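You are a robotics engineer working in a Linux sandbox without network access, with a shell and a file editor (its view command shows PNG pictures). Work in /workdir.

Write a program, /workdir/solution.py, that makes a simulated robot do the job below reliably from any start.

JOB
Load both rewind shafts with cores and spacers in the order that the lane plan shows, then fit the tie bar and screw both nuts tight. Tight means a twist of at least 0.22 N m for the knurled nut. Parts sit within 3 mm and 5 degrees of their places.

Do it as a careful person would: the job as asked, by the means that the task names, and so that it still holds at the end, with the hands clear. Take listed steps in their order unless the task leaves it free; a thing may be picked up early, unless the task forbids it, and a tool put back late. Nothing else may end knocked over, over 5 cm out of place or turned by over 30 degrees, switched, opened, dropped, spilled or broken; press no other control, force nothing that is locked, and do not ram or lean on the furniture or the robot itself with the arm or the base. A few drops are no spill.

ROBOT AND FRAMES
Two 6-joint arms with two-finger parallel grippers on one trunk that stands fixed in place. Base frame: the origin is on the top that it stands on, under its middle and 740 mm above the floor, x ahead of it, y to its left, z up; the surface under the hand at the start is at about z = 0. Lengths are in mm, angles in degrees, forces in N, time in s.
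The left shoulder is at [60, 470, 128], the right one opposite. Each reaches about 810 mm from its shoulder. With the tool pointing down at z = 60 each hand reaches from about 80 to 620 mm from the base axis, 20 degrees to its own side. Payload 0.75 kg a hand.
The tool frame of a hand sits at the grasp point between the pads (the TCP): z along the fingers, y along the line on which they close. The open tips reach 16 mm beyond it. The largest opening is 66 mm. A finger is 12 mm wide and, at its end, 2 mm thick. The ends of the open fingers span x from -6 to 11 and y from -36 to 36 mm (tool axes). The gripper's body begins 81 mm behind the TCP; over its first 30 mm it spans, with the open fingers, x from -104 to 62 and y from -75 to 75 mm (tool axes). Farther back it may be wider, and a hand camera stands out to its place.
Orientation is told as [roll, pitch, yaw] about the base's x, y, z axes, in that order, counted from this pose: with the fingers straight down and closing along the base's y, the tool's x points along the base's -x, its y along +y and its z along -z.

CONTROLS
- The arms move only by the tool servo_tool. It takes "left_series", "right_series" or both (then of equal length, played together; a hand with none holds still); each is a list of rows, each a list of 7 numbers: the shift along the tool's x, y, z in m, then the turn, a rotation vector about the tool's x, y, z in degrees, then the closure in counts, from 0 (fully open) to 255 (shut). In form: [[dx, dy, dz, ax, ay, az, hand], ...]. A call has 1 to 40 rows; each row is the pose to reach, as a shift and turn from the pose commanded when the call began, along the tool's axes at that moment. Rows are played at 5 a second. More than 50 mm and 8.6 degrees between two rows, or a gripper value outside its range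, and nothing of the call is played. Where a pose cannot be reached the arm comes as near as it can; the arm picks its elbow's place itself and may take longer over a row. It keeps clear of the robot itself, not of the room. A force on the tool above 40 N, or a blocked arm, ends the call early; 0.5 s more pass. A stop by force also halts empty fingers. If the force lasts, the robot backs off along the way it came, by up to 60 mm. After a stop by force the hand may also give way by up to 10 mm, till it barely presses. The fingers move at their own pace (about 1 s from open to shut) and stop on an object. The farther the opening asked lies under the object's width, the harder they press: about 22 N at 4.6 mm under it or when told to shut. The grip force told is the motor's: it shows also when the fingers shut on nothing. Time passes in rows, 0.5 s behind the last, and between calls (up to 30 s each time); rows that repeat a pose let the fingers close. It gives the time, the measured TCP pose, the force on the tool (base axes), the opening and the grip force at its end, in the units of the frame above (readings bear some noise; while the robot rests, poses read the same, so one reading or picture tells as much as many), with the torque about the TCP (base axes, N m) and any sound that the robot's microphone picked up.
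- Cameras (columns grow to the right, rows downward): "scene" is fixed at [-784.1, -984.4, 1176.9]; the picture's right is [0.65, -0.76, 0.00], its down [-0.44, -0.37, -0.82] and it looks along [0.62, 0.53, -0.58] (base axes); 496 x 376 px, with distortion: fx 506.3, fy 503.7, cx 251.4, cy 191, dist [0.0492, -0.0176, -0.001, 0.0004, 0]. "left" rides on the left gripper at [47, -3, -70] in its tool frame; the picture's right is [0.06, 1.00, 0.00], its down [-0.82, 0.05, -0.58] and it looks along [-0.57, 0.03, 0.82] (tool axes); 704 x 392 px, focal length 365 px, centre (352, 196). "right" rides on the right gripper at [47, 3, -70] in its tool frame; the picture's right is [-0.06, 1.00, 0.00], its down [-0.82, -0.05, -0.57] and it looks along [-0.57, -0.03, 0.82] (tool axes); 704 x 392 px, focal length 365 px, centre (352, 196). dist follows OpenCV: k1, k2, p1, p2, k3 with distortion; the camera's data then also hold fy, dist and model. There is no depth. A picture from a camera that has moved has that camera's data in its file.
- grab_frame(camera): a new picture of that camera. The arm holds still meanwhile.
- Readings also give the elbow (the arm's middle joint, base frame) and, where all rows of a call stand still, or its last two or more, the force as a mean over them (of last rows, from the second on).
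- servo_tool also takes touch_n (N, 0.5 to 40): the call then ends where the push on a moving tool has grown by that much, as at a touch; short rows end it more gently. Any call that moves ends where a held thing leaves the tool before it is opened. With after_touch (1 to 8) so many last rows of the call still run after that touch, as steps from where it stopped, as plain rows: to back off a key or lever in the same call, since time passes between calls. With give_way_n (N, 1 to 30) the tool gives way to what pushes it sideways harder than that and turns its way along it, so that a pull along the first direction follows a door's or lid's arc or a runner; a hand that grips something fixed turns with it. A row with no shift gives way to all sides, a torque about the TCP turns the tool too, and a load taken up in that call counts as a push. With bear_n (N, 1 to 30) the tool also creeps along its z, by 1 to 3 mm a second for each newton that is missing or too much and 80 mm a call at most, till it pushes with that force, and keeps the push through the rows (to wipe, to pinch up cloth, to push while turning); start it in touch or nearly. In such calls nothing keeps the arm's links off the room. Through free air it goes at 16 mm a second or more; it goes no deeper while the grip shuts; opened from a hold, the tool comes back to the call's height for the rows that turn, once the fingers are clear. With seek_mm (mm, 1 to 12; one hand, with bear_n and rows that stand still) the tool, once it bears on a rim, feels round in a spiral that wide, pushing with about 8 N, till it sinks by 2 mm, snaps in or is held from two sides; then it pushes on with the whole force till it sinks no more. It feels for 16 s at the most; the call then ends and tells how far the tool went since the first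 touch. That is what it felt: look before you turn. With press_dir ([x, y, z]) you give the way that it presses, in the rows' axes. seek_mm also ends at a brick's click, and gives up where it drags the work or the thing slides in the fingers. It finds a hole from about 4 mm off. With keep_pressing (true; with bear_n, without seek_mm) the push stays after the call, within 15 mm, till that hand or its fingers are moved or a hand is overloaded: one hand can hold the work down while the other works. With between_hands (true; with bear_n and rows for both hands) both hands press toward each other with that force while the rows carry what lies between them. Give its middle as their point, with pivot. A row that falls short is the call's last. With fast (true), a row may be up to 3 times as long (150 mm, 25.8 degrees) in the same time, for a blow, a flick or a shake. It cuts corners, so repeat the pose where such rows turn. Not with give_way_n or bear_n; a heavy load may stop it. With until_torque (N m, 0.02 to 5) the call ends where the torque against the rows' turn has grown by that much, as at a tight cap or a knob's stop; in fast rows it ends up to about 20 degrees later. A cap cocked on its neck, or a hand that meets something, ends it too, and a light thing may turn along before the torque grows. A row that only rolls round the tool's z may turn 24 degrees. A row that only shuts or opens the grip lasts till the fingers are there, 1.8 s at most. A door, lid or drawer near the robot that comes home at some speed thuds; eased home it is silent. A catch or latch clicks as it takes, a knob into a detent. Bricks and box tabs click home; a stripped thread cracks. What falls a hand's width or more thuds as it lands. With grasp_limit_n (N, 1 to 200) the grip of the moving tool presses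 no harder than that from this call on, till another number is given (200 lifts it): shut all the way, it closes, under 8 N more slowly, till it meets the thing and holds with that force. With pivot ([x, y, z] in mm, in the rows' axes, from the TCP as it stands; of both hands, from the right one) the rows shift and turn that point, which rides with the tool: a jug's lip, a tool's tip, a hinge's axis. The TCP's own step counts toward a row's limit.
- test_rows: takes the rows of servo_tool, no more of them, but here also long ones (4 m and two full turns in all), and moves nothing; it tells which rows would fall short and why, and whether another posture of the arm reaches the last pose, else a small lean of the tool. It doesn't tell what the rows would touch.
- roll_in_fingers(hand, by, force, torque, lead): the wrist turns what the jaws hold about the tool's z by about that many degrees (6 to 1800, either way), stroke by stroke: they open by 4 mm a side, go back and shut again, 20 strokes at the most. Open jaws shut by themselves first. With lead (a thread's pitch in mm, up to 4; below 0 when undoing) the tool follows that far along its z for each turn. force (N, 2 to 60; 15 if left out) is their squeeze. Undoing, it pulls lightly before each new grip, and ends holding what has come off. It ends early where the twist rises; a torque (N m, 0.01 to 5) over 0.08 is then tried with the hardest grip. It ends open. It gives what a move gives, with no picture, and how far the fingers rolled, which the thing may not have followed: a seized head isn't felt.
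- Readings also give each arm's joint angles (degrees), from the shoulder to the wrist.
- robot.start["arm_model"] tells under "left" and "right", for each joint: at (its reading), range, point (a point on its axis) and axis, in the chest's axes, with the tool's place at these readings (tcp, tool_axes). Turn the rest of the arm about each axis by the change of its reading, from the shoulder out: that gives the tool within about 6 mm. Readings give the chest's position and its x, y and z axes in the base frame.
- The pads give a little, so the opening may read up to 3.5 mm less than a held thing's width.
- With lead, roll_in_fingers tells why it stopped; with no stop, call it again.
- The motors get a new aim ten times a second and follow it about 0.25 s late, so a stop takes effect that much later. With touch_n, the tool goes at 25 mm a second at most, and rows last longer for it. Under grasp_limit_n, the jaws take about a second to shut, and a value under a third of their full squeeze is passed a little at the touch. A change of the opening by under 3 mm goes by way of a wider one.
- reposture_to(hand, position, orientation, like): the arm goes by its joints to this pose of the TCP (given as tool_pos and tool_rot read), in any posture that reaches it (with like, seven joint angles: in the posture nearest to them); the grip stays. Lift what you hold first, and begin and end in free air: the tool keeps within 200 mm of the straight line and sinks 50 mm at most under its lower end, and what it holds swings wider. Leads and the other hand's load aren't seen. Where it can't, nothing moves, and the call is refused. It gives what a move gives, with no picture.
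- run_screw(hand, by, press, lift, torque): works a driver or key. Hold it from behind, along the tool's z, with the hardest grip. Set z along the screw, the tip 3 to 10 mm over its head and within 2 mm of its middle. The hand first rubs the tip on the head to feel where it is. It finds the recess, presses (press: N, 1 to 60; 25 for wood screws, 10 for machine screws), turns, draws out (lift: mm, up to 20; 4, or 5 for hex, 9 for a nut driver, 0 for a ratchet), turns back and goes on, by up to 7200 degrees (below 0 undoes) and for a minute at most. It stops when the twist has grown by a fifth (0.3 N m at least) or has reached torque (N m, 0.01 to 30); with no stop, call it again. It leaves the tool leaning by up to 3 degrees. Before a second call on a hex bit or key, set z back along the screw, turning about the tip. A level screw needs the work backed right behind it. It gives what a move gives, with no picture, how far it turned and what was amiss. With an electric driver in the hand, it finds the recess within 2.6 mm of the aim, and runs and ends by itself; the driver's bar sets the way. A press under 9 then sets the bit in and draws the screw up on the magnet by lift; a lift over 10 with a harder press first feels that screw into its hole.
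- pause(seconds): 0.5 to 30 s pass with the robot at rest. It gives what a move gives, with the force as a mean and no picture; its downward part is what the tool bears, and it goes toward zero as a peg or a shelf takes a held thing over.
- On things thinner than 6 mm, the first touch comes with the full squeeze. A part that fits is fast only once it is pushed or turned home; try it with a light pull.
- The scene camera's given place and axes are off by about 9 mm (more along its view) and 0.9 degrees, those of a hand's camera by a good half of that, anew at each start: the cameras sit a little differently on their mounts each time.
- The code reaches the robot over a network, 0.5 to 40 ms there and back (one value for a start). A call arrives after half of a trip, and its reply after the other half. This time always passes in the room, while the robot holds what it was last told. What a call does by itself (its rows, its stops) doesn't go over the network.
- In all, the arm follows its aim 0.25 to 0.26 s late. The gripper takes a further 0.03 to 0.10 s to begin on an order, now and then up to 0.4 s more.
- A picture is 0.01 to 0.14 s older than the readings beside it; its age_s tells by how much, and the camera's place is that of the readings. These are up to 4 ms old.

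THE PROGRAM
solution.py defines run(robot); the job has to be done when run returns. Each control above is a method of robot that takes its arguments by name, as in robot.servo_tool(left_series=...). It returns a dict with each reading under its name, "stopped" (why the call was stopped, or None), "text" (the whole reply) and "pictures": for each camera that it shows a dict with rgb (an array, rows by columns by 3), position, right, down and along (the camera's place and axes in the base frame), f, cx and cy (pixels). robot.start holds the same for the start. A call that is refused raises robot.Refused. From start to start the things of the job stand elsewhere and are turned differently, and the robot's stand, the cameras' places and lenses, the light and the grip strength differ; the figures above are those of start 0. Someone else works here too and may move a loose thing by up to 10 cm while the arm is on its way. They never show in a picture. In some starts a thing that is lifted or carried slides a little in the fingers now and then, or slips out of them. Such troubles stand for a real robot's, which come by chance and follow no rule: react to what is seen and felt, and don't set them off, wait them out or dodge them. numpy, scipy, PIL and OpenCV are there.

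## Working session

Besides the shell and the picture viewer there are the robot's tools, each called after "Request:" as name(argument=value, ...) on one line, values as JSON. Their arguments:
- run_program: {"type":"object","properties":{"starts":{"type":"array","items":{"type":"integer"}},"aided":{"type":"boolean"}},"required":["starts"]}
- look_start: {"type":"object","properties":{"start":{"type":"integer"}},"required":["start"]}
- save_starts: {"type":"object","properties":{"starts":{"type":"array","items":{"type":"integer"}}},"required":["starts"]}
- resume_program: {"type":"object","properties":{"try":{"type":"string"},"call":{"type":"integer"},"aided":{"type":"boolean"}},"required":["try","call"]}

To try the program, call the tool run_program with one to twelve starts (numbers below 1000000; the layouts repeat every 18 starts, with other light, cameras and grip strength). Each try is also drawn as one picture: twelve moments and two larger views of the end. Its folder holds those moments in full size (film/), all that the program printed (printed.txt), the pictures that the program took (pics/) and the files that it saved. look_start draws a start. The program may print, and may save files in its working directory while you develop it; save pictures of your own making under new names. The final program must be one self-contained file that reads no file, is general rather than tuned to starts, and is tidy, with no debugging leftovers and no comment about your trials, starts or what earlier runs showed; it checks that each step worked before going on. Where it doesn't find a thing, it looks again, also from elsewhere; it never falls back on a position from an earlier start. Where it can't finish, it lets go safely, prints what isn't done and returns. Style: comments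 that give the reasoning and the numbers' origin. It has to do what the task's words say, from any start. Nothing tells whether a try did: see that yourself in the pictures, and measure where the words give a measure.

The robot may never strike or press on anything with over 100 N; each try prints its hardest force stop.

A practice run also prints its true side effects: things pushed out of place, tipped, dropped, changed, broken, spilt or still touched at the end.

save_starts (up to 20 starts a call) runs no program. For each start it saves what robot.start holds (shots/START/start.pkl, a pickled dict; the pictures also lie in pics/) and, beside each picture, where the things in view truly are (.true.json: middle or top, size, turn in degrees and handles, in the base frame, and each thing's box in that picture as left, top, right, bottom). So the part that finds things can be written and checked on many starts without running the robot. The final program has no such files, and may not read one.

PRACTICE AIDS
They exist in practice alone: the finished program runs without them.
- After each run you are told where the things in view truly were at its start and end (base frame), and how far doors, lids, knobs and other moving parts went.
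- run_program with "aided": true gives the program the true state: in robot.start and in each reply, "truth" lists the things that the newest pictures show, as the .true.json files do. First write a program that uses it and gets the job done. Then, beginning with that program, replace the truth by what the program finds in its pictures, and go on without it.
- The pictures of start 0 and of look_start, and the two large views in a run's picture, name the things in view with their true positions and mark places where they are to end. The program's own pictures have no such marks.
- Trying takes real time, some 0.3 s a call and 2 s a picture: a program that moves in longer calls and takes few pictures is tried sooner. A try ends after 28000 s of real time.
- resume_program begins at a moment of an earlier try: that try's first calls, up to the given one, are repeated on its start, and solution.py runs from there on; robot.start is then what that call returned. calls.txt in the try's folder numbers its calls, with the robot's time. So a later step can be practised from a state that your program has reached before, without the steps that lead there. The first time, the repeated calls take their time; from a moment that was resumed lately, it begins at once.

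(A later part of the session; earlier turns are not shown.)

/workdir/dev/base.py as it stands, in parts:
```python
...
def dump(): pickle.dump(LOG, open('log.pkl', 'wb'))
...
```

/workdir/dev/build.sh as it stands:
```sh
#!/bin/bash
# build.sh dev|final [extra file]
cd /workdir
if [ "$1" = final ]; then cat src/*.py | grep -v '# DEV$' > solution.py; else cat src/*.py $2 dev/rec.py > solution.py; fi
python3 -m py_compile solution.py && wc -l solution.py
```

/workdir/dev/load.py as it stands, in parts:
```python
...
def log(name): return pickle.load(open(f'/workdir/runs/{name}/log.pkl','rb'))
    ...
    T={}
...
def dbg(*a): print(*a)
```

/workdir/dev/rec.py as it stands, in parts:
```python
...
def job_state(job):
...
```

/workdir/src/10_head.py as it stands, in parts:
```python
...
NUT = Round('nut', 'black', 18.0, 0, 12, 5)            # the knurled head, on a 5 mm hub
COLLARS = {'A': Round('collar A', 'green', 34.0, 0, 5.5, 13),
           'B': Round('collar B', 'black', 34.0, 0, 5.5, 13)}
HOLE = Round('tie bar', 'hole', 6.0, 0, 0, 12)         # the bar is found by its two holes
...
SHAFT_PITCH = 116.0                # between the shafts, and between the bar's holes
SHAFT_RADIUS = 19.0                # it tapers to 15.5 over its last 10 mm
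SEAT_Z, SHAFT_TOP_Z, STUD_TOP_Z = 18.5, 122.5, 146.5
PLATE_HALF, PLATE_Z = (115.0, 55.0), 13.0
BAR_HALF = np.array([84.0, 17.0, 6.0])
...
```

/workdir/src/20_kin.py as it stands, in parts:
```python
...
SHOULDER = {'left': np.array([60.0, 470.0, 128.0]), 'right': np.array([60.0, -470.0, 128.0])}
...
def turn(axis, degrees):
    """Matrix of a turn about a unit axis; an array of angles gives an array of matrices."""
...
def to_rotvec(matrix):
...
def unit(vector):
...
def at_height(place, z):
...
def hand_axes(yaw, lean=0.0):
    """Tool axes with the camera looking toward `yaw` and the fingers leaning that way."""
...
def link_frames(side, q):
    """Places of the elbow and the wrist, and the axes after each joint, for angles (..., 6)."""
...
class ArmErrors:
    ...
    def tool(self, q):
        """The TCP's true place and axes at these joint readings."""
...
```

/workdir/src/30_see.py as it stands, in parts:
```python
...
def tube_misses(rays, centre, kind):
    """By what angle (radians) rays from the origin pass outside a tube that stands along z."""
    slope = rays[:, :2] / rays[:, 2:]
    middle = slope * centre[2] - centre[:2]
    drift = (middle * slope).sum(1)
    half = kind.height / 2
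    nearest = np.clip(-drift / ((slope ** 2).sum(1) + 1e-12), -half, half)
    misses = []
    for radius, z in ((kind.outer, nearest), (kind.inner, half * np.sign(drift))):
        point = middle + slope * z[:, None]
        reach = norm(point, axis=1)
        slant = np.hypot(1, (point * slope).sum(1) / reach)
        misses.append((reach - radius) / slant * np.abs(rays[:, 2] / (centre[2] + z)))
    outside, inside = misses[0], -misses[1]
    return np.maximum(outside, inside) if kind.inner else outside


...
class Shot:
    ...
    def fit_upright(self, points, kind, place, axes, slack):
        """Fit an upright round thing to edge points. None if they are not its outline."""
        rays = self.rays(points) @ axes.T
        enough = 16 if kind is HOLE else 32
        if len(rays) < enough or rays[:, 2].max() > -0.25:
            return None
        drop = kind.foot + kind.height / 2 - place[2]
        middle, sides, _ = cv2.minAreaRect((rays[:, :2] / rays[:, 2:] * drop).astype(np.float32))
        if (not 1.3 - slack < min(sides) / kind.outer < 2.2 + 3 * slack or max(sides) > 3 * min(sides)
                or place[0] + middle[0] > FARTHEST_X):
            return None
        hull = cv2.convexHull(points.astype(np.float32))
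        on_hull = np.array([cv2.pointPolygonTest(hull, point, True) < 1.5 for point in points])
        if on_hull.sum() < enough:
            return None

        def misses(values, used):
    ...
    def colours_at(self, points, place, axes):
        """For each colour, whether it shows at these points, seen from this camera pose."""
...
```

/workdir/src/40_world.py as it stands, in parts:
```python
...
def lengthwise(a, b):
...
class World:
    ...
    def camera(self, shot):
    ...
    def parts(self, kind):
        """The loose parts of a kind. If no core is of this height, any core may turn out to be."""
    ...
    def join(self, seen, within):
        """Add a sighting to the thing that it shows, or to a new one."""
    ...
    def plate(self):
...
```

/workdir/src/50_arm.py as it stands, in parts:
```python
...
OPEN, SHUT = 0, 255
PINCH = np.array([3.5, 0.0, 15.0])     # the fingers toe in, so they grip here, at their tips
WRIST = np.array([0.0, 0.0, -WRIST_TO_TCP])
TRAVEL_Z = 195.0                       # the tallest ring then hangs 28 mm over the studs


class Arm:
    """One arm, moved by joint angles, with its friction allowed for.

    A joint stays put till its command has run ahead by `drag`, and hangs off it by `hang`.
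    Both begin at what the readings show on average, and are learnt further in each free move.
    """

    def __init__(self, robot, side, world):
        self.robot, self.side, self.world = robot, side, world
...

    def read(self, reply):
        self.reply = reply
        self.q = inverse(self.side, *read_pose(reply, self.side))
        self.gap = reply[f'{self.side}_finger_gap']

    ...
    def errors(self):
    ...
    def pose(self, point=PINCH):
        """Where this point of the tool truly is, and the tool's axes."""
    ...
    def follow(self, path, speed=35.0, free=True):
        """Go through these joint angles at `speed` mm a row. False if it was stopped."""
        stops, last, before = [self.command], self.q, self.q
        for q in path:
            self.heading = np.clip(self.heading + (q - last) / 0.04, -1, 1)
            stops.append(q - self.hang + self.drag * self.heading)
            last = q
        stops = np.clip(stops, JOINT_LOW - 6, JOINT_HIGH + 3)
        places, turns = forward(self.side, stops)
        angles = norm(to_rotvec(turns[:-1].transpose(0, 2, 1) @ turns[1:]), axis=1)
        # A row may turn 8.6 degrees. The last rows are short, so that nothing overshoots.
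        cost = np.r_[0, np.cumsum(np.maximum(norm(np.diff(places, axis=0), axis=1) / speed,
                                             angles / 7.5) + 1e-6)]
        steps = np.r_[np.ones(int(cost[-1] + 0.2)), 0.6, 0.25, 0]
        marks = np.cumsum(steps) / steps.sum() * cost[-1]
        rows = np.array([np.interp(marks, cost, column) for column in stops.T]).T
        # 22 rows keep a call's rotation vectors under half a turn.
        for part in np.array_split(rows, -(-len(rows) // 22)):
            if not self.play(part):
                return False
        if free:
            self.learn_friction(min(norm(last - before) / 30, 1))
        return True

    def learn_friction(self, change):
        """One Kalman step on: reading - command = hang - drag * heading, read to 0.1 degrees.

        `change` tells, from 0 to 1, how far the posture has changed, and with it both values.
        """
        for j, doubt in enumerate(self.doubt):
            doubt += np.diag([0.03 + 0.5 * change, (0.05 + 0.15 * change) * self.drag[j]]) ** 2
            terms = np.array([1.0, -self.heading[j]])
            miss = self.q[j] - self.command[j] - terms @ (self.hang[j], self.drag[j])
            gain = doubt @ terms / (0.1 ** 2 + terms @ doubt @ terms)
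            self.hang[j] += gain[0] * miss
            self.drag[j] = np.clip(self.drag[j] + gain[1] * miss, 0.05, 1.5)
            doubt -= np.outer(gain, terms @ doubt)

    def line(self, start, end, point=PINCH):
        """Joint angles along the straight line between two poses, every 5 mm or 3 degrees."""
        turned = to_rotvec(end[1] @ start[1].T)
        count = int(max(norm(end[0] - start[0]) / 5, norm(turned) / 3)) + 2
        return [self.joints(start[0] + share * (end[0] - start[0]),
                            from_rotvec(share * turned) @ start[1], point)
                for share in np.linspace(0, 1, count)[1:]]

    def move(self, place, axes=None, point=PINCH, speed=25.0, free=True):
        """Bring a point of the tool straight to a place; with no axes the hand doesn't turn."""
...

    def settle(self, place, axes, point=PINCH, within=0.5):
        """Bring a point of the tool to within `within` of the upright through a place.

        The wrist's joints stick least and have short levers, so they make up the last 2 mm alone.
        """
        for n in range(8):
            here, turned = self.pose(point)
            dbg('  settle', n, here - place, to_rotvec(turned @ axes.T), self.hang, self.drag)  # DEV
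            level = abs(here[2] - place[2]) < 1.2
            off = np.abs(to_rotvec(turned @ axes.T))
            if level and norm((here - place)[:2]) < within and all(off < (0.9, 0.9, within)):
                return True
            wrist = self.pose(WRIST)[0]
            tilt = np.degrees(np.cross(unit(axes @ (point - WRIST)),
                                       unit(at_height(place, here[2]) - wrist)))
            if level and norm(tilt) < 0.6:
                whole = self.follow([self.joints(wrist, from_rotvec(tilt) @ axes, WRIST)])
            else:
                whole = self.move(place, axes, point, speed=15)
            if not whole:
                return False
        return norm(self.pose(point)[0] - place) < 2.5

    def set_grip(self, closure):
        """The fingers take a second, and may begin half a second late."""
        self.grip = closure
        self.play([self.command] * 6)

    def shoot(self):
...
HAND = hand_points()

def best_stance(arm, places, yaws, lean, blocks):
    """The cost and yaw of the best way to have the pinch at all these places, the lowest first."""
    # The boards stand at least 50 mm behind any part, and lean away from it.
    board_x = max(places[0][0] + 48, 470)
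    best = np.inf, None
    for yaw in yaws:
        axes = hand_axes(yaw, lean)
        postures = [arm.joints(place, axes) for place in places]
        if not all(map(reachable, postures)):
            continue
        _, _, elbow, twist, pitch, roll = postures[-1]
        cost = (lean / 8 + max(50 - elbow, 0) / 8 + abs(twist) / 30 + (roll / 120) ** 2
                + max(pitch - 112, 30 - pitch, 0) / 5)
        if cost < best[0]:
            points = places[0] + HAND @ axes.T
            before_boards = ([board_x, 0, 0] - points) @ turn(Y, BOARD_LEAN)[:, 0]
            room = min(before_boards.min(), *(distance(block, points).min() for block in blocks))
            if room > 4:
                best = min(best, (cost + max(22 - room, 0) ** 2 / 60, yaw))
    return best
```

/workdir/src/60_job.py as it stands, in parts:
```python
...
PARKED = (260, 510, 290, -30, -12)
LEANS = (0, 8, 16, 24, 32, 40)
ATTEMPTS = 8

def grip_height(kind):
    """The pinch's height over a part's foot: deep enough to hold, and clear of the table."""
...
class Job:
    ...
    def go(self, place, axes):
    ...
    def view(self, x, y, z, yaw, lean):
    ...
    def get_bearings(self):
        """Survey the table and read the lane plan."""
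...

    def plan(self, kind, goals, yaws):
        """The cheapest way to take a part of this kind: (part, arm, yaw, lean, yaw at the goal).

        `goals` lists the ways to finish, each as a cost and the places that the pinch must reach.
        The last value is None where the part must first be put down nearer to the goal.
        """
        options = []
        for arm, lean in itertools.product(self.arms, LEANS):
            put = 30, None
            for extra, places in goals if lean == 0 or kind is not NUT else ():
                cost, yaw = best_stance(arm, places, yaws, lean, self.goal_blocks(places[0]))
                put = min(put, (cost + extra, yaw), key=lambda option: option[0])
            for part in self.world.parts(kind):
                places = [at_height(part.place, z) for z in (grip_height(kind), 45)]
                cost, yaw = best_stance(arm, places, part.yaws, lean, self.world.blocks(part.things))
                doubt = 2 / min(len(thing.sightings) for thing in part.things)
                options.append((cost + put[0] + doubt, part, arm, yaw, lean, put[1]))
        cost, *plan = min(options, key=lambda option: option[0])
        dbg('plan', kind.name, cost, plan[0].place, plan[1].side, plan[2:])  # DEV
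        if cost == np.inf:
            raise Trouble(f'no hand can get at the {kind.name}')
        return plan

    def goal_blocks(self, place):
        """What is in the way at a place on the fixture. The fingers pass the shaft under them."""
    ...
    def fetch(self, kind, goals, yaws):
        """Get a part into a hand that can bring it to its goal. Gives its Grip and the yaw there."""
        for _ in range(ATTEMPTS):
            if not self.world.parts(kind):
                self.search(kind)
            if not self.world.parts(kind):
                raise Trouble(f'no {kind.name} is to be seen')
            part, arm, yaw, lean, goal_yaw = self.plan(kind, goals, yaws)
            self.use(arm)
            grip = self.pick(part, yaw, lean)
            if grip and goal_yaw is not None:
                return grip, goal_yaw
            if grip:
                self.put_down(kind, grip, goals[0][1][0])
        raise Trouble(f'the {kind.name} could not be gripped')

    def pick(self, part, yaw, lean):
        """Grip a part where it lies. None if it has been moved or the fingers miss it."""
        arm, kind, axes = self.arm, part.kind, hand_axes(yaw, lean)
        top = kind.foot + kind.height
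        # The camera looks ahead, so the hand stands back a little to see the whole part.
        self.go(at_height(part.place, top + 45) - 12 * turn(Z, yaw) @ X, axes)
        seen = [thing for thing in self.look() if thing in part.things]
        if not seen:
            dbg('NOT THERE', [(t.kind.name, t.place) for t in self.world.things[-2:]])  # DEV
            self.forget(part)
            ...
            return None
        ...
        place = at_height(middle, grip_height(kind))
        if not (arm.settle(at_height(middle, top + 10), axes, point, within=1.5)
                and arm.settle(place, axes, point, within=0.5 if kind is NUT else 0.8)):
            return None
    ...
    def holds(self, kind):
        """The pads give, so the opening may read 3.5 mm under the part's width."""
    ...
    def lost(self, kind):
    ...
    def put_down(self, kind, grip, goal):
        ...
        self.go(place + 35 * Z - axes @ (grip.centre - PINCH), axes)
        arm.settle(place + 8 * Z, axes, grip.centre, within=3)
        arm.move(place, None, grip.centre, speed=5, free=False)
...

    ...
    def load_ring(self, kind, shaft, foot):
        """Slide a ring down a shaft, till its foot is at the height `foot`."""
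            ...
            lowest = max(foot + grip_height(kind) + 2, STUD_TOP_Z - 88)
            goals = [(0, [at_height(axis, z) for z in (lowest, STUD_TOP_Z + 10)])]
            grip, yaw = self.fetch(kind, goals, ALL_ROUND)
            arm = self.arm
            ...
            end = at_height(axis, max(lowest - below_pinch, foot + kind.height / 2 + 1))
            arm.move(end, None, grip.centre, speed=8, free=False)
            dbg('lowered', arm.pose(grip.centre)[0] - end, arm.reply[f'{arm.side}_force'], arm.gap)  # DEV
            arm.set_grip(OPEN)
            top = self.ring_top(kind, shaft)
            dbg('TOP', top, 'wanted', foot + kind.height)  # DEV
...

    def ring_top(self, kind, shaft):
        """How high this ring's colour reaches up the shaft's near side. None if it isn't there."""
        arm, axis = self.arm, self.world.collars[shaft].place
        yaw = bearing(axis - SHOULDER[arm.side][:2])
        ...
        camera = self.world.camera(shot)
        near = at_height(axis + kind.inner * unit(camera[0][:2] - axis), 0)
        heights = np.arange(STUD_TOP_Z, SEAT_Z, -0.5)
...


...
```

```bash
cd /workdir && python3 - <<'E'
p='src/10_head.py'; s=open(p).read()
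s=s.replace("34.0, 0, 5.5, 13","34.0, 0, 6, 14").replace("18.5, 122.5, 146.5","20.0, 124.0, 147.5").replace("(115.0, 55.0), 13.0","(115.0, 55.0), 14.0")
s=s.replace("SHAFT_RADIUS = 19.0                # it tapers to 15.5 over its last 10 mm\n","CHAMFER = 1.2                      # at both ends of a ring's bore\n")
open(p,'w').write(s)
p='src/30_see.py'; s=open(p).read()
s=s.replace("(kind.inner, half * np.sign(drift))","(kind.inner, (half - CHAMFER) * np.sign(drift))")
s=s.replace("2.2 + 3 * slack","2.5 + 2 * slack")
open(p,'w').write(s)
p='src/50_arm.py'; s=open(p).read()
a=s.index('class Arm:'); b=s.index('    def read(self')
s=s[:a]+'''def joint_lag(side, q, heading):
    """By how much the joints come to rest off their commands, as the readings show it.

    They hang under the arm's weight, and friction holds them back against the way they last
    went. At the shoulder both grow with the reach, to a centimetre at the hand.
    """
    reach = norm((link_frames(side, q)[1] - SHOULDER[side])[:2]) / 100
    hang = np.array([0, 0.36 * reach - 0.3, 0.55, 0, -0.15, 0])
    return hang - heading * [0.13, 0.2 * reach + 0.15, 0.4, 0.1, 0.18, 0.18]


class Arm:
    """One arm, moved by joint angles, with its sag and friction allowed for."""

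    def __init__(self, robot, side, world):
        self.robot, self.side, self.world = robot, side, world
        self.heading = np.zeros(6)         # which way each joint last went, from -1 to 1
        self.extra_lag = np.zeros(6)       # what the last free moves showed beyond `joint_lag`
        self.grip = OPEN
        self.read(robot.start)
        self.command = self.q - joint_lag(side, self.q, self.heading)

'''+s[b:]
s=s.replace("stops, last, before = [self.command], self.q, self.q","stops, last = [self.command], self.q")
s=s.replace("stops.append(q - self.hang + self.drag * self.heading)","stops.append(q - joint_lag(self.side, q, self.heading) - self.extra_lag)")
s=s.replace("self.learn_friction(min(norm(last - before) / 30, 1))","self.extra_lag += 0.6 * (self.q - last)")
s=s.replace("np.r_[np.ones(int(cost[-1] + 0.2)), 0.6, 0.25, 0]","np.r_[np.ones(int(cost[-1])), 0.7, 0.35, 0.1, 0]")
a=s.index('    def learn_friction'); b=s.index('    def line(')
s=s[:a]+s[b:]
a=s.index('    def settle('); b=s.index('    def set_grip')
s=s[:a]+'''    def settle(self, place, axes, point=PINCH, aside=0.5, above=3.0):
        """Bring a point of the tool to a place, to within `aside` sideways and `above` in height.

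        The shoulder sticks most, so where a slight tilt of the hand will do, it is left alone.
        """
        def misses(q):
            tcp, turned = self.errors.tool(q)
            return (np.r_[tcp + turned @ point - place, to_rotvec(turned @ axes.T)]
                    / (aside, aside, above, 1, 1, aside))

        for n in range(10):
            now = misses(self.q)
            dbg('  settle', n, now * (aside, aside, above, 1, 1, aside), self.extra_lag, self.q[2].round())  # DEV
            if max(norm(now[:2]), *abs(now)) < 1:
                return True
            free = np.delete(np.eye(6), 1, axis=0) / 10
            slopes = np.column_stack([misses(self.q + step) - now for step in free])
            q = self.q - np.linalg.lstsq(slopes, now, rcond=None)[0] @ free
            if not (self.follow([q]) if abs(misses(q)).max() < 0.7 and abs(q - self.q).max() < 1.5
                    else self.move(place, axes, point, speed=15)):
                return False
        return abs(misses(self.q)).max() < 3

'''+s[b:]
s=s.replace('''def best_stance(arm, places, yaws, lean, blocks):
    """The cost and yaw of the best way to have the pinch at all these places, the lowest first."""
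''','''def looking_place(place, yaw, lean):
    """Where the pinch waits for a last look: over all parts, and back so that the whole part shows."""
    back = 8 + (LOOK_Z - place[2]) * np.tan(np.radians(lean))
    return at_height(place, LOOK_Z) - back * turn(Z, yaw) @ X


def best_stance(arm, places, yaws, lean, blocks):
    """The cost and yaw of the best way to have the pinch at all these places, the lowest first."""
''')
s=s.replace('''            points = places[0] + HAND @ axes.T
''','''            points = places[0] + HAND @ axes.T
            if places[0][2] < LOOK_Z:
                points = np.vstack([points, looking_place(places[0], yaw, lean) + HAND @ axes.T])
''').replace("max(50 - elbow, 0) / 8","max(55 - elbow, 0) / 8")
s=s.replace("TRAVEL_Z = 195.0 ","LOOK_Z = 42.0\nTRAVEL_Z = 195.0 ")
open(p,'w').write(s)

p='src/60_job.py'; s=open(p).read()
a=s.index('    def plan('); b=s.index('            for part in self.world.parts(kind):\n                places')
s=s[:a]+'''    def plan(self, kind, goal, yaws):
        """The cheapest way to take a part of this kind: (part, arm, yaw, lean, yaw at the goal).

        `goal` lists the places that the pinch must then reach, at one of `yaws`. The last value
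        is None where the part must first be put down nearer to the goal.
        """
        options = []
        for arm, lean in itertools.product(self.arms, LEANS):
            put = best_stance(arm, goal, yaws, lean, self.goal_blocks(goal[0]))
            if put[0] > DETOUR_COST or lean and kind is NUT:
                put = DETOUR_COST, None
'''+s[b:]
s=s.replace("ATTEMPTS = 8","DETOUR_COST = 10       # of putting a part down on its way, in the units of `best_stance`\nATTEMPTS = 8")
s=s.replace("goals, yaws","goal, yaws").replace("goals[0][1][0]","goal[0]").replace("goals = [(0, [at_height(axis, z) for z in (lowest, STUD_TOP_Z + 10)])]","goal = [at_height(axis, z) for z in (lowest, STUD_TOP_Z)]").replace("kind, goals, ALL","kind, goal, ALL")
s=s.replace("(grip_height(kind), 45)","(grip_height(kind), LOOK_Z)")
s=s.replace('''        # The camera looks ahead, so the hand stands back a little to see the whole part.
        self.go(at_height(part.place, top + 45) - 12 * turn(Z, yaw) @ X, axes)
''','''        self.go(looking_place(at_height(part.place, grip_height(kind)), yaw, lean), axes)
''')
s=s.replace("within=1.5)","2, 4)").replace("within=0.5 if kind is NUT else 0.8)","0.5 if kind is NUT else 1, 1.5)").replace("within=3)","aside=3)")
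s=s.replace('''            arm.move(end, None, grip.centre, speed=8, free=False)
''','''            arm.move(end, None, grip.centre, speed=10, free=False)
''')
a=s.index('            top = self.ring_top'); b=s.index('        arm, axis = self.arm, self.world.collars')
s=s[:a]+'''            dbg('SEATED', self.ring_seated(kind, shaft, foot))  # DEV
            return

    def ring_seated(self, kind, shaft, foot):
        """Whether the ring's colour begins at the height `foot` on the near side of the shaft."""
'''+s[b:]
a=s.index('        near = at_height(axis + kind.inner'); 
s=s[:a]+'''        near = at_height(axis + kind.outer * unit(camera[0][:2] - axis), foot)
        heights = np.arange(-15, 16)
        shown = shot.colours_at((near + np.outer(heights, Z))[None], *camera)[kind.colour][0]
        return ''.join('.#'[int(v)] + '|' * int(h == 0) for h, v in zip(heights, shown))

    # ----- The tie bar -----

    def fit_bar(self):
        for _ in range(ATTEMPTS):
            middle = self.world.plate().place
            goal = [at_height(middle, z + grip_height(HOLE)) for z in (SHAFT_TOP_Z, STUD_TOP_Z + 8)]
            grip, yaw = self.fetch(HOLE, goal, lengthwise(*self.world.collars.values()))
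            arm = self.arm
            arm.shoot()
            axes = hand_axes(yaw, grip.lean)
            self.go(at_height(middle, TRAVEL_Z), axes)
            arm.shoot()
            if not self.holds(HOLE):
                self.lost(HOLE)
                continue
            middle = self.world.plate().place
            arm.settle(at_height(middle, STUD_TOP_Z + 8 + BAR_HALF[2]), axes, grip.centre, 0.4)
            arm.shoot()
            end = at_height(middle, SHAFT_TOP_Z + 2 + BAR_HALF[2])
            arm.move(end, None, grip.centre, speed=4, free=False)
            dbg('lowered', arm.pose(grip.centre)[0] - end, arm.reply[f'{arm.side}_force'], arm.gap)  # DEV
            arm.shoot()
            arm.set_grip(OPEN)
            arm.shoot()
            return


def run(robot):
    job = Job(robot)
    lanes = job.get_bearings()
    for level in range(5):
        for shaft, rings in lanes.items():
            job.load_ring(rings[level], shaft, SEAT_Z + sum(ring.height for ring in rings[:level]))
    pickle.dump(job_state(job), open('rings.pkl', 'wb'))  # DEV
    job.fit_bar()
    job.view(*PARKED)
    pickle.dump(job_state(job), open('bar.pkl', 'wb'))  # DEV
'''
open(p,'w').write(s)
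E
dev/build.sh dev; python3 - <<'E'
exec(open('/workdir/dev/load.py').read())
L=log('007_start8')
for i in range(74,86): print(i,L[i][0],L[i][2].get('time_s'),L[i][2].get('right_tool_pos'),[t['centre'] for t in L[i][2].get('truth',[]) if t['name']=='narrow spacer'])
E
```

```text
1185 solution.py
74 servo_tool 126.9 [352.4, -280.3, 207.4] [[371.0, -277.0, 8.0], [221.0, -240.0, 8.0]]
75 servo_tool 129.0 [358.4, -284.2, 74.0] [[370.0, -285.0, 8.0], [221.0, -240.0, 8.0]]
76 grab_frame None None [[370.0, -287.0, 8.0], [221.0, -240.0, 8.0]]
77 servo_tool 130.9 [372.8, -278.2, 40.6] [[360.0, -348.0, 8.0], [221.0, -240.0, 8.0]]
78 servo_tool 132.2 [369.7, -281.4, 37.3] [[360.0, -348.0, 8.0], [221.0, -240.0, 8.0]]
79 servo_tool 133.5 [371.8, -278.7, 42.1] [[360.0, -348.0, 8.0], [221.0, -240.0, 8.0]]
80 servo_tool 134.9 [371.6, -279.2, 38.7] [[360.0, -348.0, 8.0], [221.0, -240.0, 8.0]]
81 servo_tool 136.2 [370.3, -280.2, 20.7] [[360.0, -348.0, 8.0], [221.0, -240.0, 8.0]]
82 servo_tool 137.3 [370.6, -280.4, 19.7] [[360.0, -348.0, 8.0], [221.0, -240.0, 8.0]]
83 servo_tool 139.9 [370.2, -281.1, 19.1] [[360.0, -348.0, 8.0], [221.0, -240.0, 8.0]]
84 servo_tool 142.4 [370.8, -281.6, 18.9] [[360.0, -348.0, 8.0], [221.0, -240.0, 8.0]]
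85 servo_tool 145.5 [275.4, -340.7, 289.8] [[360.0, -348.0, 8.0], [221.0, -240.0, 8.0]]
```

Request:
run_program(starts=[1,8,5,13], aided=true)

```text
start 1: the program crashed; ended at 445 s after 228 calls; force stops 0; side effects: none; picture: runs/009_start1/film.png
truly, at the start (base frame, mm): narrow core middle [114.0, 124.0, 8.0], turned 27.0 degrees; narrow spacer middle [193.0, -184.0, 8.0], turned -154.0 degrees; medium spacer middle [403.0, -211.0, 11.0], turned -114.0 degrees; medium core middle [426.0, 314.0, 11.0], turned -30.0 degrees; narrow core middle [512.0, -85.0, 8.0], turned -84.0 degrees; narrow spacer middle [169.0, -289.0, 8.0], turned 157.0 degrees; wide spacer middle [534.0, 50.0, 15.0], turned -144.0 degrees; wide core middle [111.0, -48.0, 15.0], turned 80.0 degrees; medium core middle [482.0, -368.0, 11.0], turned 89.0 degrees; medium spacer middle [475.0, 159.0, 11.0], turned -35.0 degrees; tie bar middle [245.0, 23.0, 6.0], turned 94.0 degrees; knurled nut middle [251.0, -304.0, 9.0], turned 80.0 degrees; leaflet middle [643.0, 317.0, 133.0], turned -93.0 degrees
truly, at the end (base frame, mm): narrow core middle [364.0, 38.0, 27.0], turned 57.0 degrees; narrow spacer middle [364.0, -78.0, 28.0], turned -155.0 degrees; medium spacer middle [364.0, -78.0, 113.0], turned -104.0 degrees; medium core middle [364.0, 38.0, 113.0], turned -34.0 degrees; narrow core middle [364.0, 38.0, 64.0], turned -71.0 degrees; narrow spacer middle [364.0, -78.0, 64.0], turned 170.0 degrees; wide spacer middle [364.0, 38.0, 87.0], turned -146.0 degrees; wide core middle [364.0, -78.0, 87.0], turned 126.0 degrees; medium core middle [364.0, -78.0, 46.0], turned -163.0 degrees; medium spacer middle [364.0, 38.0, 46.0], turned -31.0 degrees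; tie bar middle [245.0, 23.0, 6.0], turned 94.0 degrees; knurled nut middle [268.0, 282.0, 9.0], turned -42.0 degrees; knurled nut middle [251.0, -304.0, 9.0], turned 80.0 degrees; lane plan middle [663.0, -260.0, 133.0], turned -90.0 degrees
Traceback (most recent call last):
  File "solution.py", line 1167, in run
    try: _run(Rec(robot))
         ~~~~^^^^^^^^^^^^
  File "solution.py", line 1141, in run
    pickle.dump(job_state(job), open('rings.pkl', 'wb'))  # DEV
                ~~~~~~~~~^^^^^
  File "solution.py", line 1177, in job_state
    arms=[{k: np.copy(getattr(a, k)) for k in ('hang', 'drag', 'doubt', 'heading', 'command')} for a in job.arms])
                      ~~~~~~~^^^^^^
AttributeError: 'Arm' object has no attribute 'hang'

start 8: the program crashed; ended at 490 s after 251 calls; force stops 0; side effects: none; picture: runs/009_start8/film.png
truly, at the start (base frame, mm): narrow core middle [214.0, 268.0, 8.0], turned 73.0 degrees; narrow spacer middle [371.0, -277.0, 8.0], turned -28.0 degrees; medium spacer middle [310.0, -84.0, 11.0], turned 162.0 degrees; medium core middle [84.0, 166.0, 11.0], turned -38.0 degrees; narrow core middle [470.0, 360.0, 8.0], turned 2.0 degrees; narrow spacer middle [221.0, -240.0, 8.0], turned 26.0 degrees; wide spacer middle [333.0, -172.0, 15.0], turned 27.0 degrees; wide core middle [478.0, 474.0, 15.0], turned -142.0 degrees; medium core middle [515.0, -66.0, 11.0], turned 167.0 degrees; medium spacer middle [394.0, 297.0, 11.0], turned 9.0 degrees; tie bar middle [201.0, 49.0, 6.0], turned -72.0 degrees; knurled nut middle [476.0, 83.0, 9.0], turned 141.0 degrees; knurled nut middle [465.0, -146.0, 9.0], turned 130.0 degrees; leaflet middle [663.0, 280.0, 133.0], turned -88.0 degrees; lane plan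 middle [663.0, -160.0, 133.0], turned -90.0 degrees
truly, at the end (base frame, mm): narrow core middle [364.0, 138.0, 64.0], turned 90.0 degrees; narrow spacer middle [364.0, 22.0, 28.0], turned 16.0 degrees; medium spacer middle [364.0, 22.0, 113.0], turned 163.0 degrees; medium core middle [364.0, 22.0, 46.0], turned 11.0 degrees; narrow core middle [364.0, 138.0, 27.0], turned -3.0 degrees; narrow spacer middle [364.0, 22.0, 64.0], turned 26.0 degrees; wide spacer middle [364.0, 138.0, 87.0], turned -3.0 degrees; wide core middle [364.0, 22.0, 87.0], turned -171.0 degrees; medium core middle [364.0, 138.0, 113.0], turned -126.0 degrees; medium spacer middle [364.0, 138.0, 46.0], turned -5.0 degrees; tie bar middle [201.0, 49.0, 6.0], turned -72.0 degrees; knurled nut middle [476.0, 83.0, 9.0], turned 141.0 degrees; knurled nut middle [465.0, -146.0, 9.0], turned 130.0 degrees; lane plan middle [663.0, -160.0, 133.0], turned -90.0 degrees
Traceback (most recent call last):
  File "solution.py", line 1167, in run
    try: _run(Rec(robot))
         ~~~~^^^^^^^^^^^^
  File "solution.py", line 1141, in run
    pickle.dump(job_state(job), open('rings.pkl', 'wb'))  # DEV
                ~~~~~~~~~^^^^^
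  File "solution.py", line 1177, in job_state
    arms=[{k: np.copy(getattr(a, k)) for k in ('hang', 'drag', 'doubt', 'heading', 'command')} for a in job.arms])
                      ~~~~~~~^^^^^^
AttributeError: 'Arm' object has no attribute 'hang'

start 5: the program crashed; ended at 434 s after 231 calls; force stops 0; side effects: none; picture: runs/009_start5/film.png
truly, at the start (base frame, mm): narrow core middle [72.0, -106.0, 8.0], turned 11.0 degrees; narrow spacer middle [249.0, -323.0, 8.0], turned -21.0 degrees; medium spacer middle [387.0, -297.0, 11.0], turned 81.0 degrees; medium core middle [423.0, 255.0, 11.0], turned 72.0 degrees; narrow core middle [176.0, -147.0, 8.0], turned -8.0 degrees; narrow spacer middle [258.0, -237.0, 8.0], turned 22.0 degrees; wide spacer middle [447.0, -376.0, 15.0], turned 169.0 degrees; wide core middle [268.0, 145.0, 15.0], turned 2.0 degrees; medium core middle [364.0, -455.0, 11.0], turned 110.0 degrees; medium spacer middle [490.0, 119.0, 11.0], turned -48.0 degrees; tie bar middle [499.0, -97.0, 6.0], turned 96.0 degrees; knurled nut middle [365.0, 139.0, 9.0], turned -7.0 degrees; knurled nut middle [456.0, -251.0, 9.0], turned 88.0 degrees; leaflet middle [666.0, 110.0, 133.0], turned -89.0 degrees; lane plan middle [622.0, -398.0, 133.0], turned -85.0 degrees
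truly, at the end (base frame, mm): narrow core middle [364.0, -62.0, 64.0], turned -96.0 degrees; narrow spacer middle [364.0, -178.0, 28.0], turned -25.0 degrees; medium spacer middle [364.0, -62.0, 46.0], turned 80.0 degrees; medium core middle [366.0, -64.0, 123.0], turned 41.0 degrees; narrow core middle [364.0, -62.0, 27.0], turned -15.0 degrees; narrow spacer middle [364.0, -178.0, 65.0], turned 87.0 degrees; wide spacer middle [364.0, -62.0, 87.0], turned -176.0 degrees; wide core middle [369.0, -173.0, 126.0], turned -33.0 degrees; medium core middle [364.0, -178.0, 46.0], turned 155.0 degrees; medium spacer middle [220.0, -305.0, 11.0], turned -75.0 degrees; tie bar middle [499.0, -97.0, 6.0], turned 96.0 degrees; knurled nut middle [365.0, 139.0, 9.0], turned -7.0 degrees; knurled nut middle [456.0, -251.0, 9.0], turned 88.0 degrees; lane plan middle [622.0, -398.0, 133.0], turned -85.0 degrees
Traceback (most recent call last):
  File "solution.py", line 1167, in run
    try: _run(Rec(robot))
         ~~~~^^^^^^^^^^^^
  File "solution.py", line 1141, in run
    pickle.dump(job_state(job), open('rings.pkl', 'wb'))  # DEV
                ~~~~~~~~~^^^^^
  File "solution.py", line 1177, in job_state
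    arms=[{k: np.copy(getattr(a, k)) for k in ('hang', 'drag', 'doubt', 'heading', 'command')} for a in job.arms])
                      ~~~~~~~^^^^^^
AttributeError: 'Arm' object has no attribute 'hang'

start 13: the program crashed; ended at 435 s after 227 calls; force stops 0; side effects: none; picture: runs/009_start13/film.png
truly, at the start (base frame, mm): narrow core middle [446.0, -36.0, 8.0], turned -126.0 degrees; medium spacer middle [361.0, -370.0, 11.0], turned -123.0 degrees; medium core middle [215.0, 291.0, 11.0], turned -13.0 degrees; narrow core middle [293.0, 278.0, 8.0], turned 105.0 degrees; narrow spacer middle [59.0, -203.0, 8.0], turned -175.0 degrees; wide spacer middle [369.0, -237.0, 15.0], turned 96.0 degrees; wide core middle [434.0, 103.0, 15.0], turned 159.0 degrees; medium core middle [445.0, -190.0, 11.0], turned -31.0 degrees; medium spacer middle [422.0, 262.0, 11.0], turned 161.0 degrees; tie bar middle [137.0, 55.0, 6.0], turned -119.0 degrees; knurled nut middle [355.0, -149.0, 9.0], turned 37.0 degrees; leaflet middle [609.0, 255.0, 133.0], turned -93.0 degrees; lane plan middle [602.0, -186.0, 133.0], turned -90.0 degrees
truly, at the end (base frame, mm): narrow core middle [314.0, 88.0, 64.0], turned -155.0 degrees; narrow spacer middle [314.0, -28.0, 28.0], turned 125.0 degrees; medium spacer middle [314.0, -28.0, 113.0], turned -3.0 degrees; medium core middle [314.0, 88.0, 113.0], turned -34.0 degrees; narrow core middle [314.0, 88.0, 27.0], turned 94.0 degrees; narrow spacer middle [314.0, -28.0, 64.0], turned 155.0 degrees; wide spacer middle [314.0, 88.0, 87.0], turned 111.0 degrees; wide core middle [314.0, -28.0, 87.0], turned 133.0 degrees; medium core middle [314.0, -28.0, 46.0], turned -16.0 degrees; medium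 spacer middle [314.0, 88.0, 46.0], turned 132.0 degrees; tie bar middle [137.0, 55.0, 6.0], turned -119.0 degrees; knurled nut middle [99.0, 338.0, 9.0], turned 107.0 degrees; knurled nut middle [355.0, -149.0, 9.0], turned 37.0 degrees; lane plan middle [602.0, -186.0, 133.0], turned -90.0 degrees
Traceback (most recent call last):
  File "solution.py", line 1167, in run
    try: _run(Rec(robot))
         ~~~~^^^^^^^^^^^^
  File "solution.py", line 1141, in run
    pickle.dump(job_state(job), open('rings.pkl', 'wb'))  # DEV
                ~~~~~~~~~^^^^^
  File "solution.py", line 1177, in job_state
    arms=[{k: np.copy(getattr(a, k)) for k in ('hang', 'drag', 'doubt', 'heading', 'command')} for a in job.arms])
                      ~~~~~~~^^^^^^
AttributeError: 'Arm' object has no attribute 'hang'
```

```bash
cd /workdir && ls && ls runs dev src && cat dev/build.sh dev/rec.py dev/load.py && cat src/10_head.py src/20_kin.py
```

```text
__pycache__
dev
pics
runs
shots
solution.py
src
start0
dev:
base.py
build.sh
cal1.pkl
cal1.py
cal2.pkl
cal2.py
cal3.pkl
cal3.py
cal4.py
cal5.py
cover.py
dims.py
dims2.py
dims3.py
fing.py
fr.py
fr2.py
fr3.py
fr4.py
fr5.py
kin.py
load.py
m.py
mont.py
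ortho.py
plot.py
rec.py
t1.py
t2.py
t3.py
vis.py

runs:
002_start1
003_start0
004_start0
004_start14
004_start17
004_start7
005_start6
005_start8
006_start1
006_start10
006_start11
006_start12
006_start13
006_start2
006_start3
006_start4
006_start5
006_start6
006_start8
006_start9
007_start1
007_start8
008_start1
009_start1
009_start13
009_start5
009_start8

src:
10_head.py
20_kin.py
30_see.py
40_world.py
50_arm.py
60_job.py
#!/bin/bash
# build.sh dev|final [extra file]
cd /workdir
if [ "$1" = final ]; then cat src/*.py | grep -v '# DEV$' > solution.py; else cat src/*.py $2 dev/rec.py > solution.py; fi
python3 -m py_compile solution.py && wc -l solution.py


# ---- development recorder ----
import pickle, contextlib, traceback, time, sys, builtins
LOG = []
class Rec:
    def __init__(s, robot): s.r = robot; s.start = robot.start; s.Refused = robot.Refused; LOG.append(('start', {}, robot.start))
    def __getattr__(s, n):
        f = getattr(s.r, n)
        def g(**k):
            r = f(**k); LOG.append((n, k, r)); return r
        return g
np.set_printoptions(precision=2, suppress=True, linewidth=200)
_out = None
def dbg(*a):
    global _out
    _out = _out or open('out.txt', 'w')
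    t = next((r['time_s'] for n, k, r in LOG[::-1] if 'time_s' in r), 0)
    builtins.print(f'[{len(LOG)-1} {t:.0f}s]', *[np.round(x, 2) if isinstance(x, float) else x for x in a], file=_out, flush=True)
_run = run
def run(robot):
    t0 = time.time(); c0 = time.process_time()
    try: _run(Rec(robot))
    except BaseException:
        dbg(traceback.format_exc()); raise
    finally:
        pickle.dump(LOG, open('log.pkl', 'wb')); dbg('real', time.time() - t0, 'cpu', time.process_time() - c0)
def job_state(job):
    w = job.world
    return dict(err={k: (e.given_mount, e.values) for k, e in w.errors.items()}, fingers=w.fingers, tips=w.fingertips,
        things=[(t.place, t.there, [(s.side, s.q, {ROUNDS.index(k): tuple(f) for k, f in s.fits.items()}) for s in t.sightings]) for t in w.things],
        collars={k: w.things.index(t) for k, t in w.collars.items()}, arm=job.arms.index(job.arm), call=len(LOG) - 1,
        arms=[{k: np.copy(getattr(a, k)) for k in ('hang', 'drag', 'doubt', 'heading', 'command')} for a in job.arms])
def restore(job, S):
    w = job.world; w.errors = {k: ArmErrors(k, *m, v) for k, (m, v) in S['err'].items()}; w.fingers = S['fingers']; w.fingertips = S['tips']; w.things = []
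    for place, there, ss in S['things']:
        t = Thing(); w.things.append(t)
        for side, q, fits in ss: t.add(Sighting(side, q, {ROUNDS[k]: Fit(*f) for k, f in fits.items()}), place)
        t.there = there
    w.collars = {k: w.things[i] for k, i in S['collars'].items()}; job.arm = job.arms[S['arm']]
    for a, d in zip(job.arms, S['arms']): a.__dict__.update(d)
import glob, pickle, sys
exec(''.join(open(f).read() for f in sorted(glob.glob('/workdir/src/*.py'))))
np.set_printoptions(precision=2, suppress=True, linewidth=200)
def log(name): return pickle.load(open(f'/workdir/runs/{name}/log.pkl','rb'))
def shots_of(L, upto=None):
    out=[]; last=L[0][2]
    for i,e in enumerate(L[:upto]):
        n,k,r=e[:3]
        if 'time_s' in r: last=r
        for side in SIDES:
            if side in r.get('pictures',{}):
                s=Shot(side,inverse(side,*read_pose(last,side)),r['pictures'][side]); s.i=i; s.gap=last[side+'_finger_gap']; out.append(s)
    return out
def truth_of(L):
    T={}
    for e in L:
        for t in e[2].get('truth',[]):
            if 'centre' in t: T[t['name'],tuple(t['centre'])]=t
    return list(T.values())
def dbg(*a): print(*a)
"""Load two rewind shafts by the lane plan, fit the tie bar and tighten both nuts.

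The arms' readings are off by degrees, so the program first surveys the table with both hand
cameras and fits each arm's errors to the round parts that it sees. All later moves go through
that fit. Every part is looked at again just before it is gripped, measured in the fingers
before it is fitted, and checked once it has been let go.

Lengths are in mm and angles in degrees, in the base frame unless said otherwise.
"""
import itertools
from collections import Counter, namedtuple

import cv2
import numpy as np
from numpy.linalg import norm
from scipy.ndimage import gaussian_filter1d
from scipy.optimize import least_squares
from scipy.spatial.transform import Rotation

# ---------------------------------------------------------------------------------------------
# The things of the job, as measured in the hand cameras' pictures
# ---------------------------------------------------------------------------------------------

# A round thing's outline: a tube with these radii and this height, whose foot lies at `foot`.
Round = namedtuple('Round', 'name colour outer inner height foot')
CORES = {h: Round(f'core {h} mm', 'brown', 23.5, 19.6, h, 0) for h in (15, 22, 30)}
SPACERS = {colour: Round(f'spacer {h} mm', colour, 26.0, 19.6, h, 0)
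           for colour, h in (('yellow', 15), ('blue', 22), ('red', 30))}
NUT = Round('nut', 'black', 18.0, 0, 12, 5)            # the knurled head, on a 5 mm hub
COLLARS = {'A': Round('collar A', 'green', 34.0, 0, 6, 14),
           'B': Round('collar B', 'black', 34.0, 0, 6, 14)}
HOLE = Round('tie bar', 'hole', 6.0, 0, 0, 12)         # the bar is found by its two holes
ROUNDS = [*CORES.values(), *SPACERS.values(), NUT, HOLE, *COLLARS.values()]

SHAFT_PITCH = 116.0                # between the shafts, and between the bar's holes
CHAMFER = 1.2                      # at both ends of a ring's bore
SEAT_Z, SHAFT_TOP_Z, STUD_TOP_Z = 20.0, 124.0, 147.5
PLATE_HALF, PLATE_Z = (115.0, 55.0), 14.0
BAR_HALF = np.array([84.0, 17.0, 6.0])
THREAD_LEAD = 1.5                  # M10
BOARD_LEAN = 27.0                  # the lane plan and the leaflet lean back from the upright
HEADER_WIDTH, HEADER_Z = 148.0, 29.0       # the field under the lane plan's first column
COLUMN_PITCH, PLAN_SCALE = 165.0, 1.65     # a ring is drawn 1.65 times as high as it is

X, Y, Z = np.eye(3)


class Trouble(Exception):
    """A step did not work."""


# ---------------------------------------------------------------------------------------------
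# Geometry and kinematics
# ---------------------------------------------------------------------------------------------

# Link sizes from robot.start["arm_model"]. The left arm is the right one's mirror image.
SIDES = ('left', 'right')
MIRROR = {'left': -1, 'right': 1}
SHOULDER = {'left': np.array([60.0, 470.0, 128.0]), 'right': np.array([60.0, -470.0, 128.0])}
UPPER_ARM = np.array([59.55, 0.0, 300.0])
FOREARM, WRIST_TO_TCP = 300.0, 199.7
JOINT_LOW = np.array([-170, -95, 20, -170, 10, -168])      # some degrees inside the true ranges,
JOINT_HIGH = np.array([170, 66, 168, 170, 122, 168])       # and short of a stretched elbow
FINGERS_DOWN = np.diag([-1.0, 1.0, -1.0])


def turn(axis, degrees):
    """Matrix of a turn about a unit axis; an array of angles gives an array of matrices."""
    angle = np.radians(degrees)[..., None, None]
    cross = np.array([[0, -axis[2], axis[1]], [axis[2], 0, -axis[0]], [-axis[1], axis[0], 0]])
    return np.eye(3) + np.sin(angle) * cross + (1 - np.cos(angle)) * (cross @ cross)


def from_rotvec(degrees):
    return cv2.Rodrigues(np.radians(np.array(degrees, float)))[0]


def to_rotvec(matrix):
    return Rotation.from_matrix(matrix).as_rotvec(degrees=True)


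def unit(vector):
    return vector / norm(vector, axis=-1, keepdims=True)


def bearing(vector):
    return np.degrees(np.arctan2(vector[1], vector[0]))


def wrapped(degrees, period=360):
    return (degrees + period / 2) % period - period / 2


def at_height(place, z):
    return np.array([place[0], place[1], z], float)


def hand_axes(yaw, lean=0.0):
    """Tool axes with the camera looking toward `yaw` and the fingers leaning that way."""
    return turn(Z, yaw) @ turn(Y, -lean) @ FINGERS_DOWN


def link_frames(side, q):
    """Places of the elbow and the wrist, and the axes after each joint, for angles (..., 6)."""
    m = MIRROR[side]
    frames = [np.eye(3)]
    for i, axis in enumerate((m * Z, Y, Y, m * Z, Y, m * Z)):
        frames.append(frames[-1] @ turn(axis, q[..., i]))
    elbow = SHOULDER[side] + frames[2] @ UPPER_ARM
    return elbow, elbow + FOREARM * frames[3][..., 2], frames[1:]


def forward(side, q):
    """The TCP's place and axes as the robot reads them."""
    _, wrist, frames = link_frames(side, q)
    return wrist + WRIST_TO_TCP * frames[5][..., 2], frames[5]


def inverse(side, place, axes):
    """Joint angles for a pose as read, elbow up. Out of reach, the arm comes out stretched."""
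    m = MIRROR[side]
    wrist = place - WRIST_TO_TCP * axes[:, 2] - SHOULDER[side]
    span, upper = norm(wrist), norm(UPPER_ARM)
    crank = np.degrees(np.arctan2(UPPER_ARM[0], UPPER_ARM[2]))
    bend, lift = np.degrees(np.arccos(np.clip(
        [(span ** 2 - upper ** 2 - FOREARM ** 2) / (2 * upper * FOREARM),
         (span ** 2 + upper ** 2 - FOREARM ** 2) / (2 * upper * span)], -1, 1)))
    waist = bearing(wrist)
    shoulder = np.degrees(np.arctan2(norm(wrist[:2]), wrist[2])) - lift - crank
    elbow = bend + crank
    rest = (turn(Z, waist) @ turn(Y, shoulder + elbow)).T @ axes
    return np.array([m * waist, shoulder, elbow, m * bearing(rest[:, 2]),
                     np.degrees(np.arccos(np.clip(rest[2, 2], -1, 1))),
                     m * bearing([-rest[2, 0], rest[2, 1]])])


def reachable(q):
    return bool(np.all((q >= JOINT_LOW) & (q <= JOINT_HIGH)))


class ArmErrors:
    """How an arm and its camera truly stand against their readings; `World.adjust` fits it."""

    # Expected size of each value: the joints' zeros (the wrist's give the 2 to 6 degrees that
    # the task tells of), their sag per 100 mm of the hand's lever, the stand's shift and tilt,
    # and the camera's shift and turn on its mount.
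    SPREAD = np.array([0.6, 0.4, 0.6, 2.5, 2.5, 2.5, 0.08, 0.15, 0.5, 0.5,
                       5, 3, 3, 0.3, 0.3, 3.5, 3.5, 5.5, 0.4, 0.4, 0.4])

    def __init__(self, side, camera_place, camera_axes, values=None):
        self.side, self.given_mount = side, (camera_place, camera_axes)
        self.values = np.zeros(len(self.SPREAD)) if values is None else values
        self.zeros, self.sag, self.shift, tilt, moved, turned = np.split(
            self.values, [6, 10, 13, 15, 18])
        self.tilt = from_rotvec([*tilt, 0])
        self.mount = camera_place + moved, from_rotvec(turned) @ camera_axes   # tool frame

    def changed(self, step):
        return ArmErrors(self.side, *self.given_mount, self.values + step)

    def joint_errors(self, q):
        elbow, wrist, frames = link_frames(self.side, q)
        hand = wrist + 85 * frames[5][..., 2]               # about the hand's centre of mass
        joints = ((SHOULDER[self.side], frames[1][..., 1], 400), (elbow, frames[2][..., 1], 280),
                  (wrist, frames[3][..., 2], 0), (wrist, frames[4][..., 1], 0))
        errors = np.zeros(np.shape(q)) + self.zeros
        for i, (point, axis, usual) in enumerate(joints):
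            arm = hand - point
            lever = arm[..., 0] * axis[..., 1] - arm[..., 1] * axis[..., 0]
            errors[..., i + 1] += self.sag[i] * (lever - usual) / 100
        return errors

    def tool(self, q):
        """The TCP's true place and axes at these joint readings."""
        place, axes = forward(self.side, q + self.joint_errors(q))
        foot = SHOULDER[self.side]
        return foot + self.shift + (place - foot) @ self.tilt.T, self.tilt @ axes

    def camera(self, q):
        place, axes = self.tool(q)
        return place + axes @ self.mount[0], axes @ self.mount[1]

    def joints(self, place, axes):
        """The joint readings at which the TCP truly has this pose."""
        foot = SHOULDER[self.side]
        q = inverse(self.side, foot + (place - foot - self.shift) @ self.tilt, self.tilt.T @ axes)
        return q - self.joint_errors(q - self.zeros)
```

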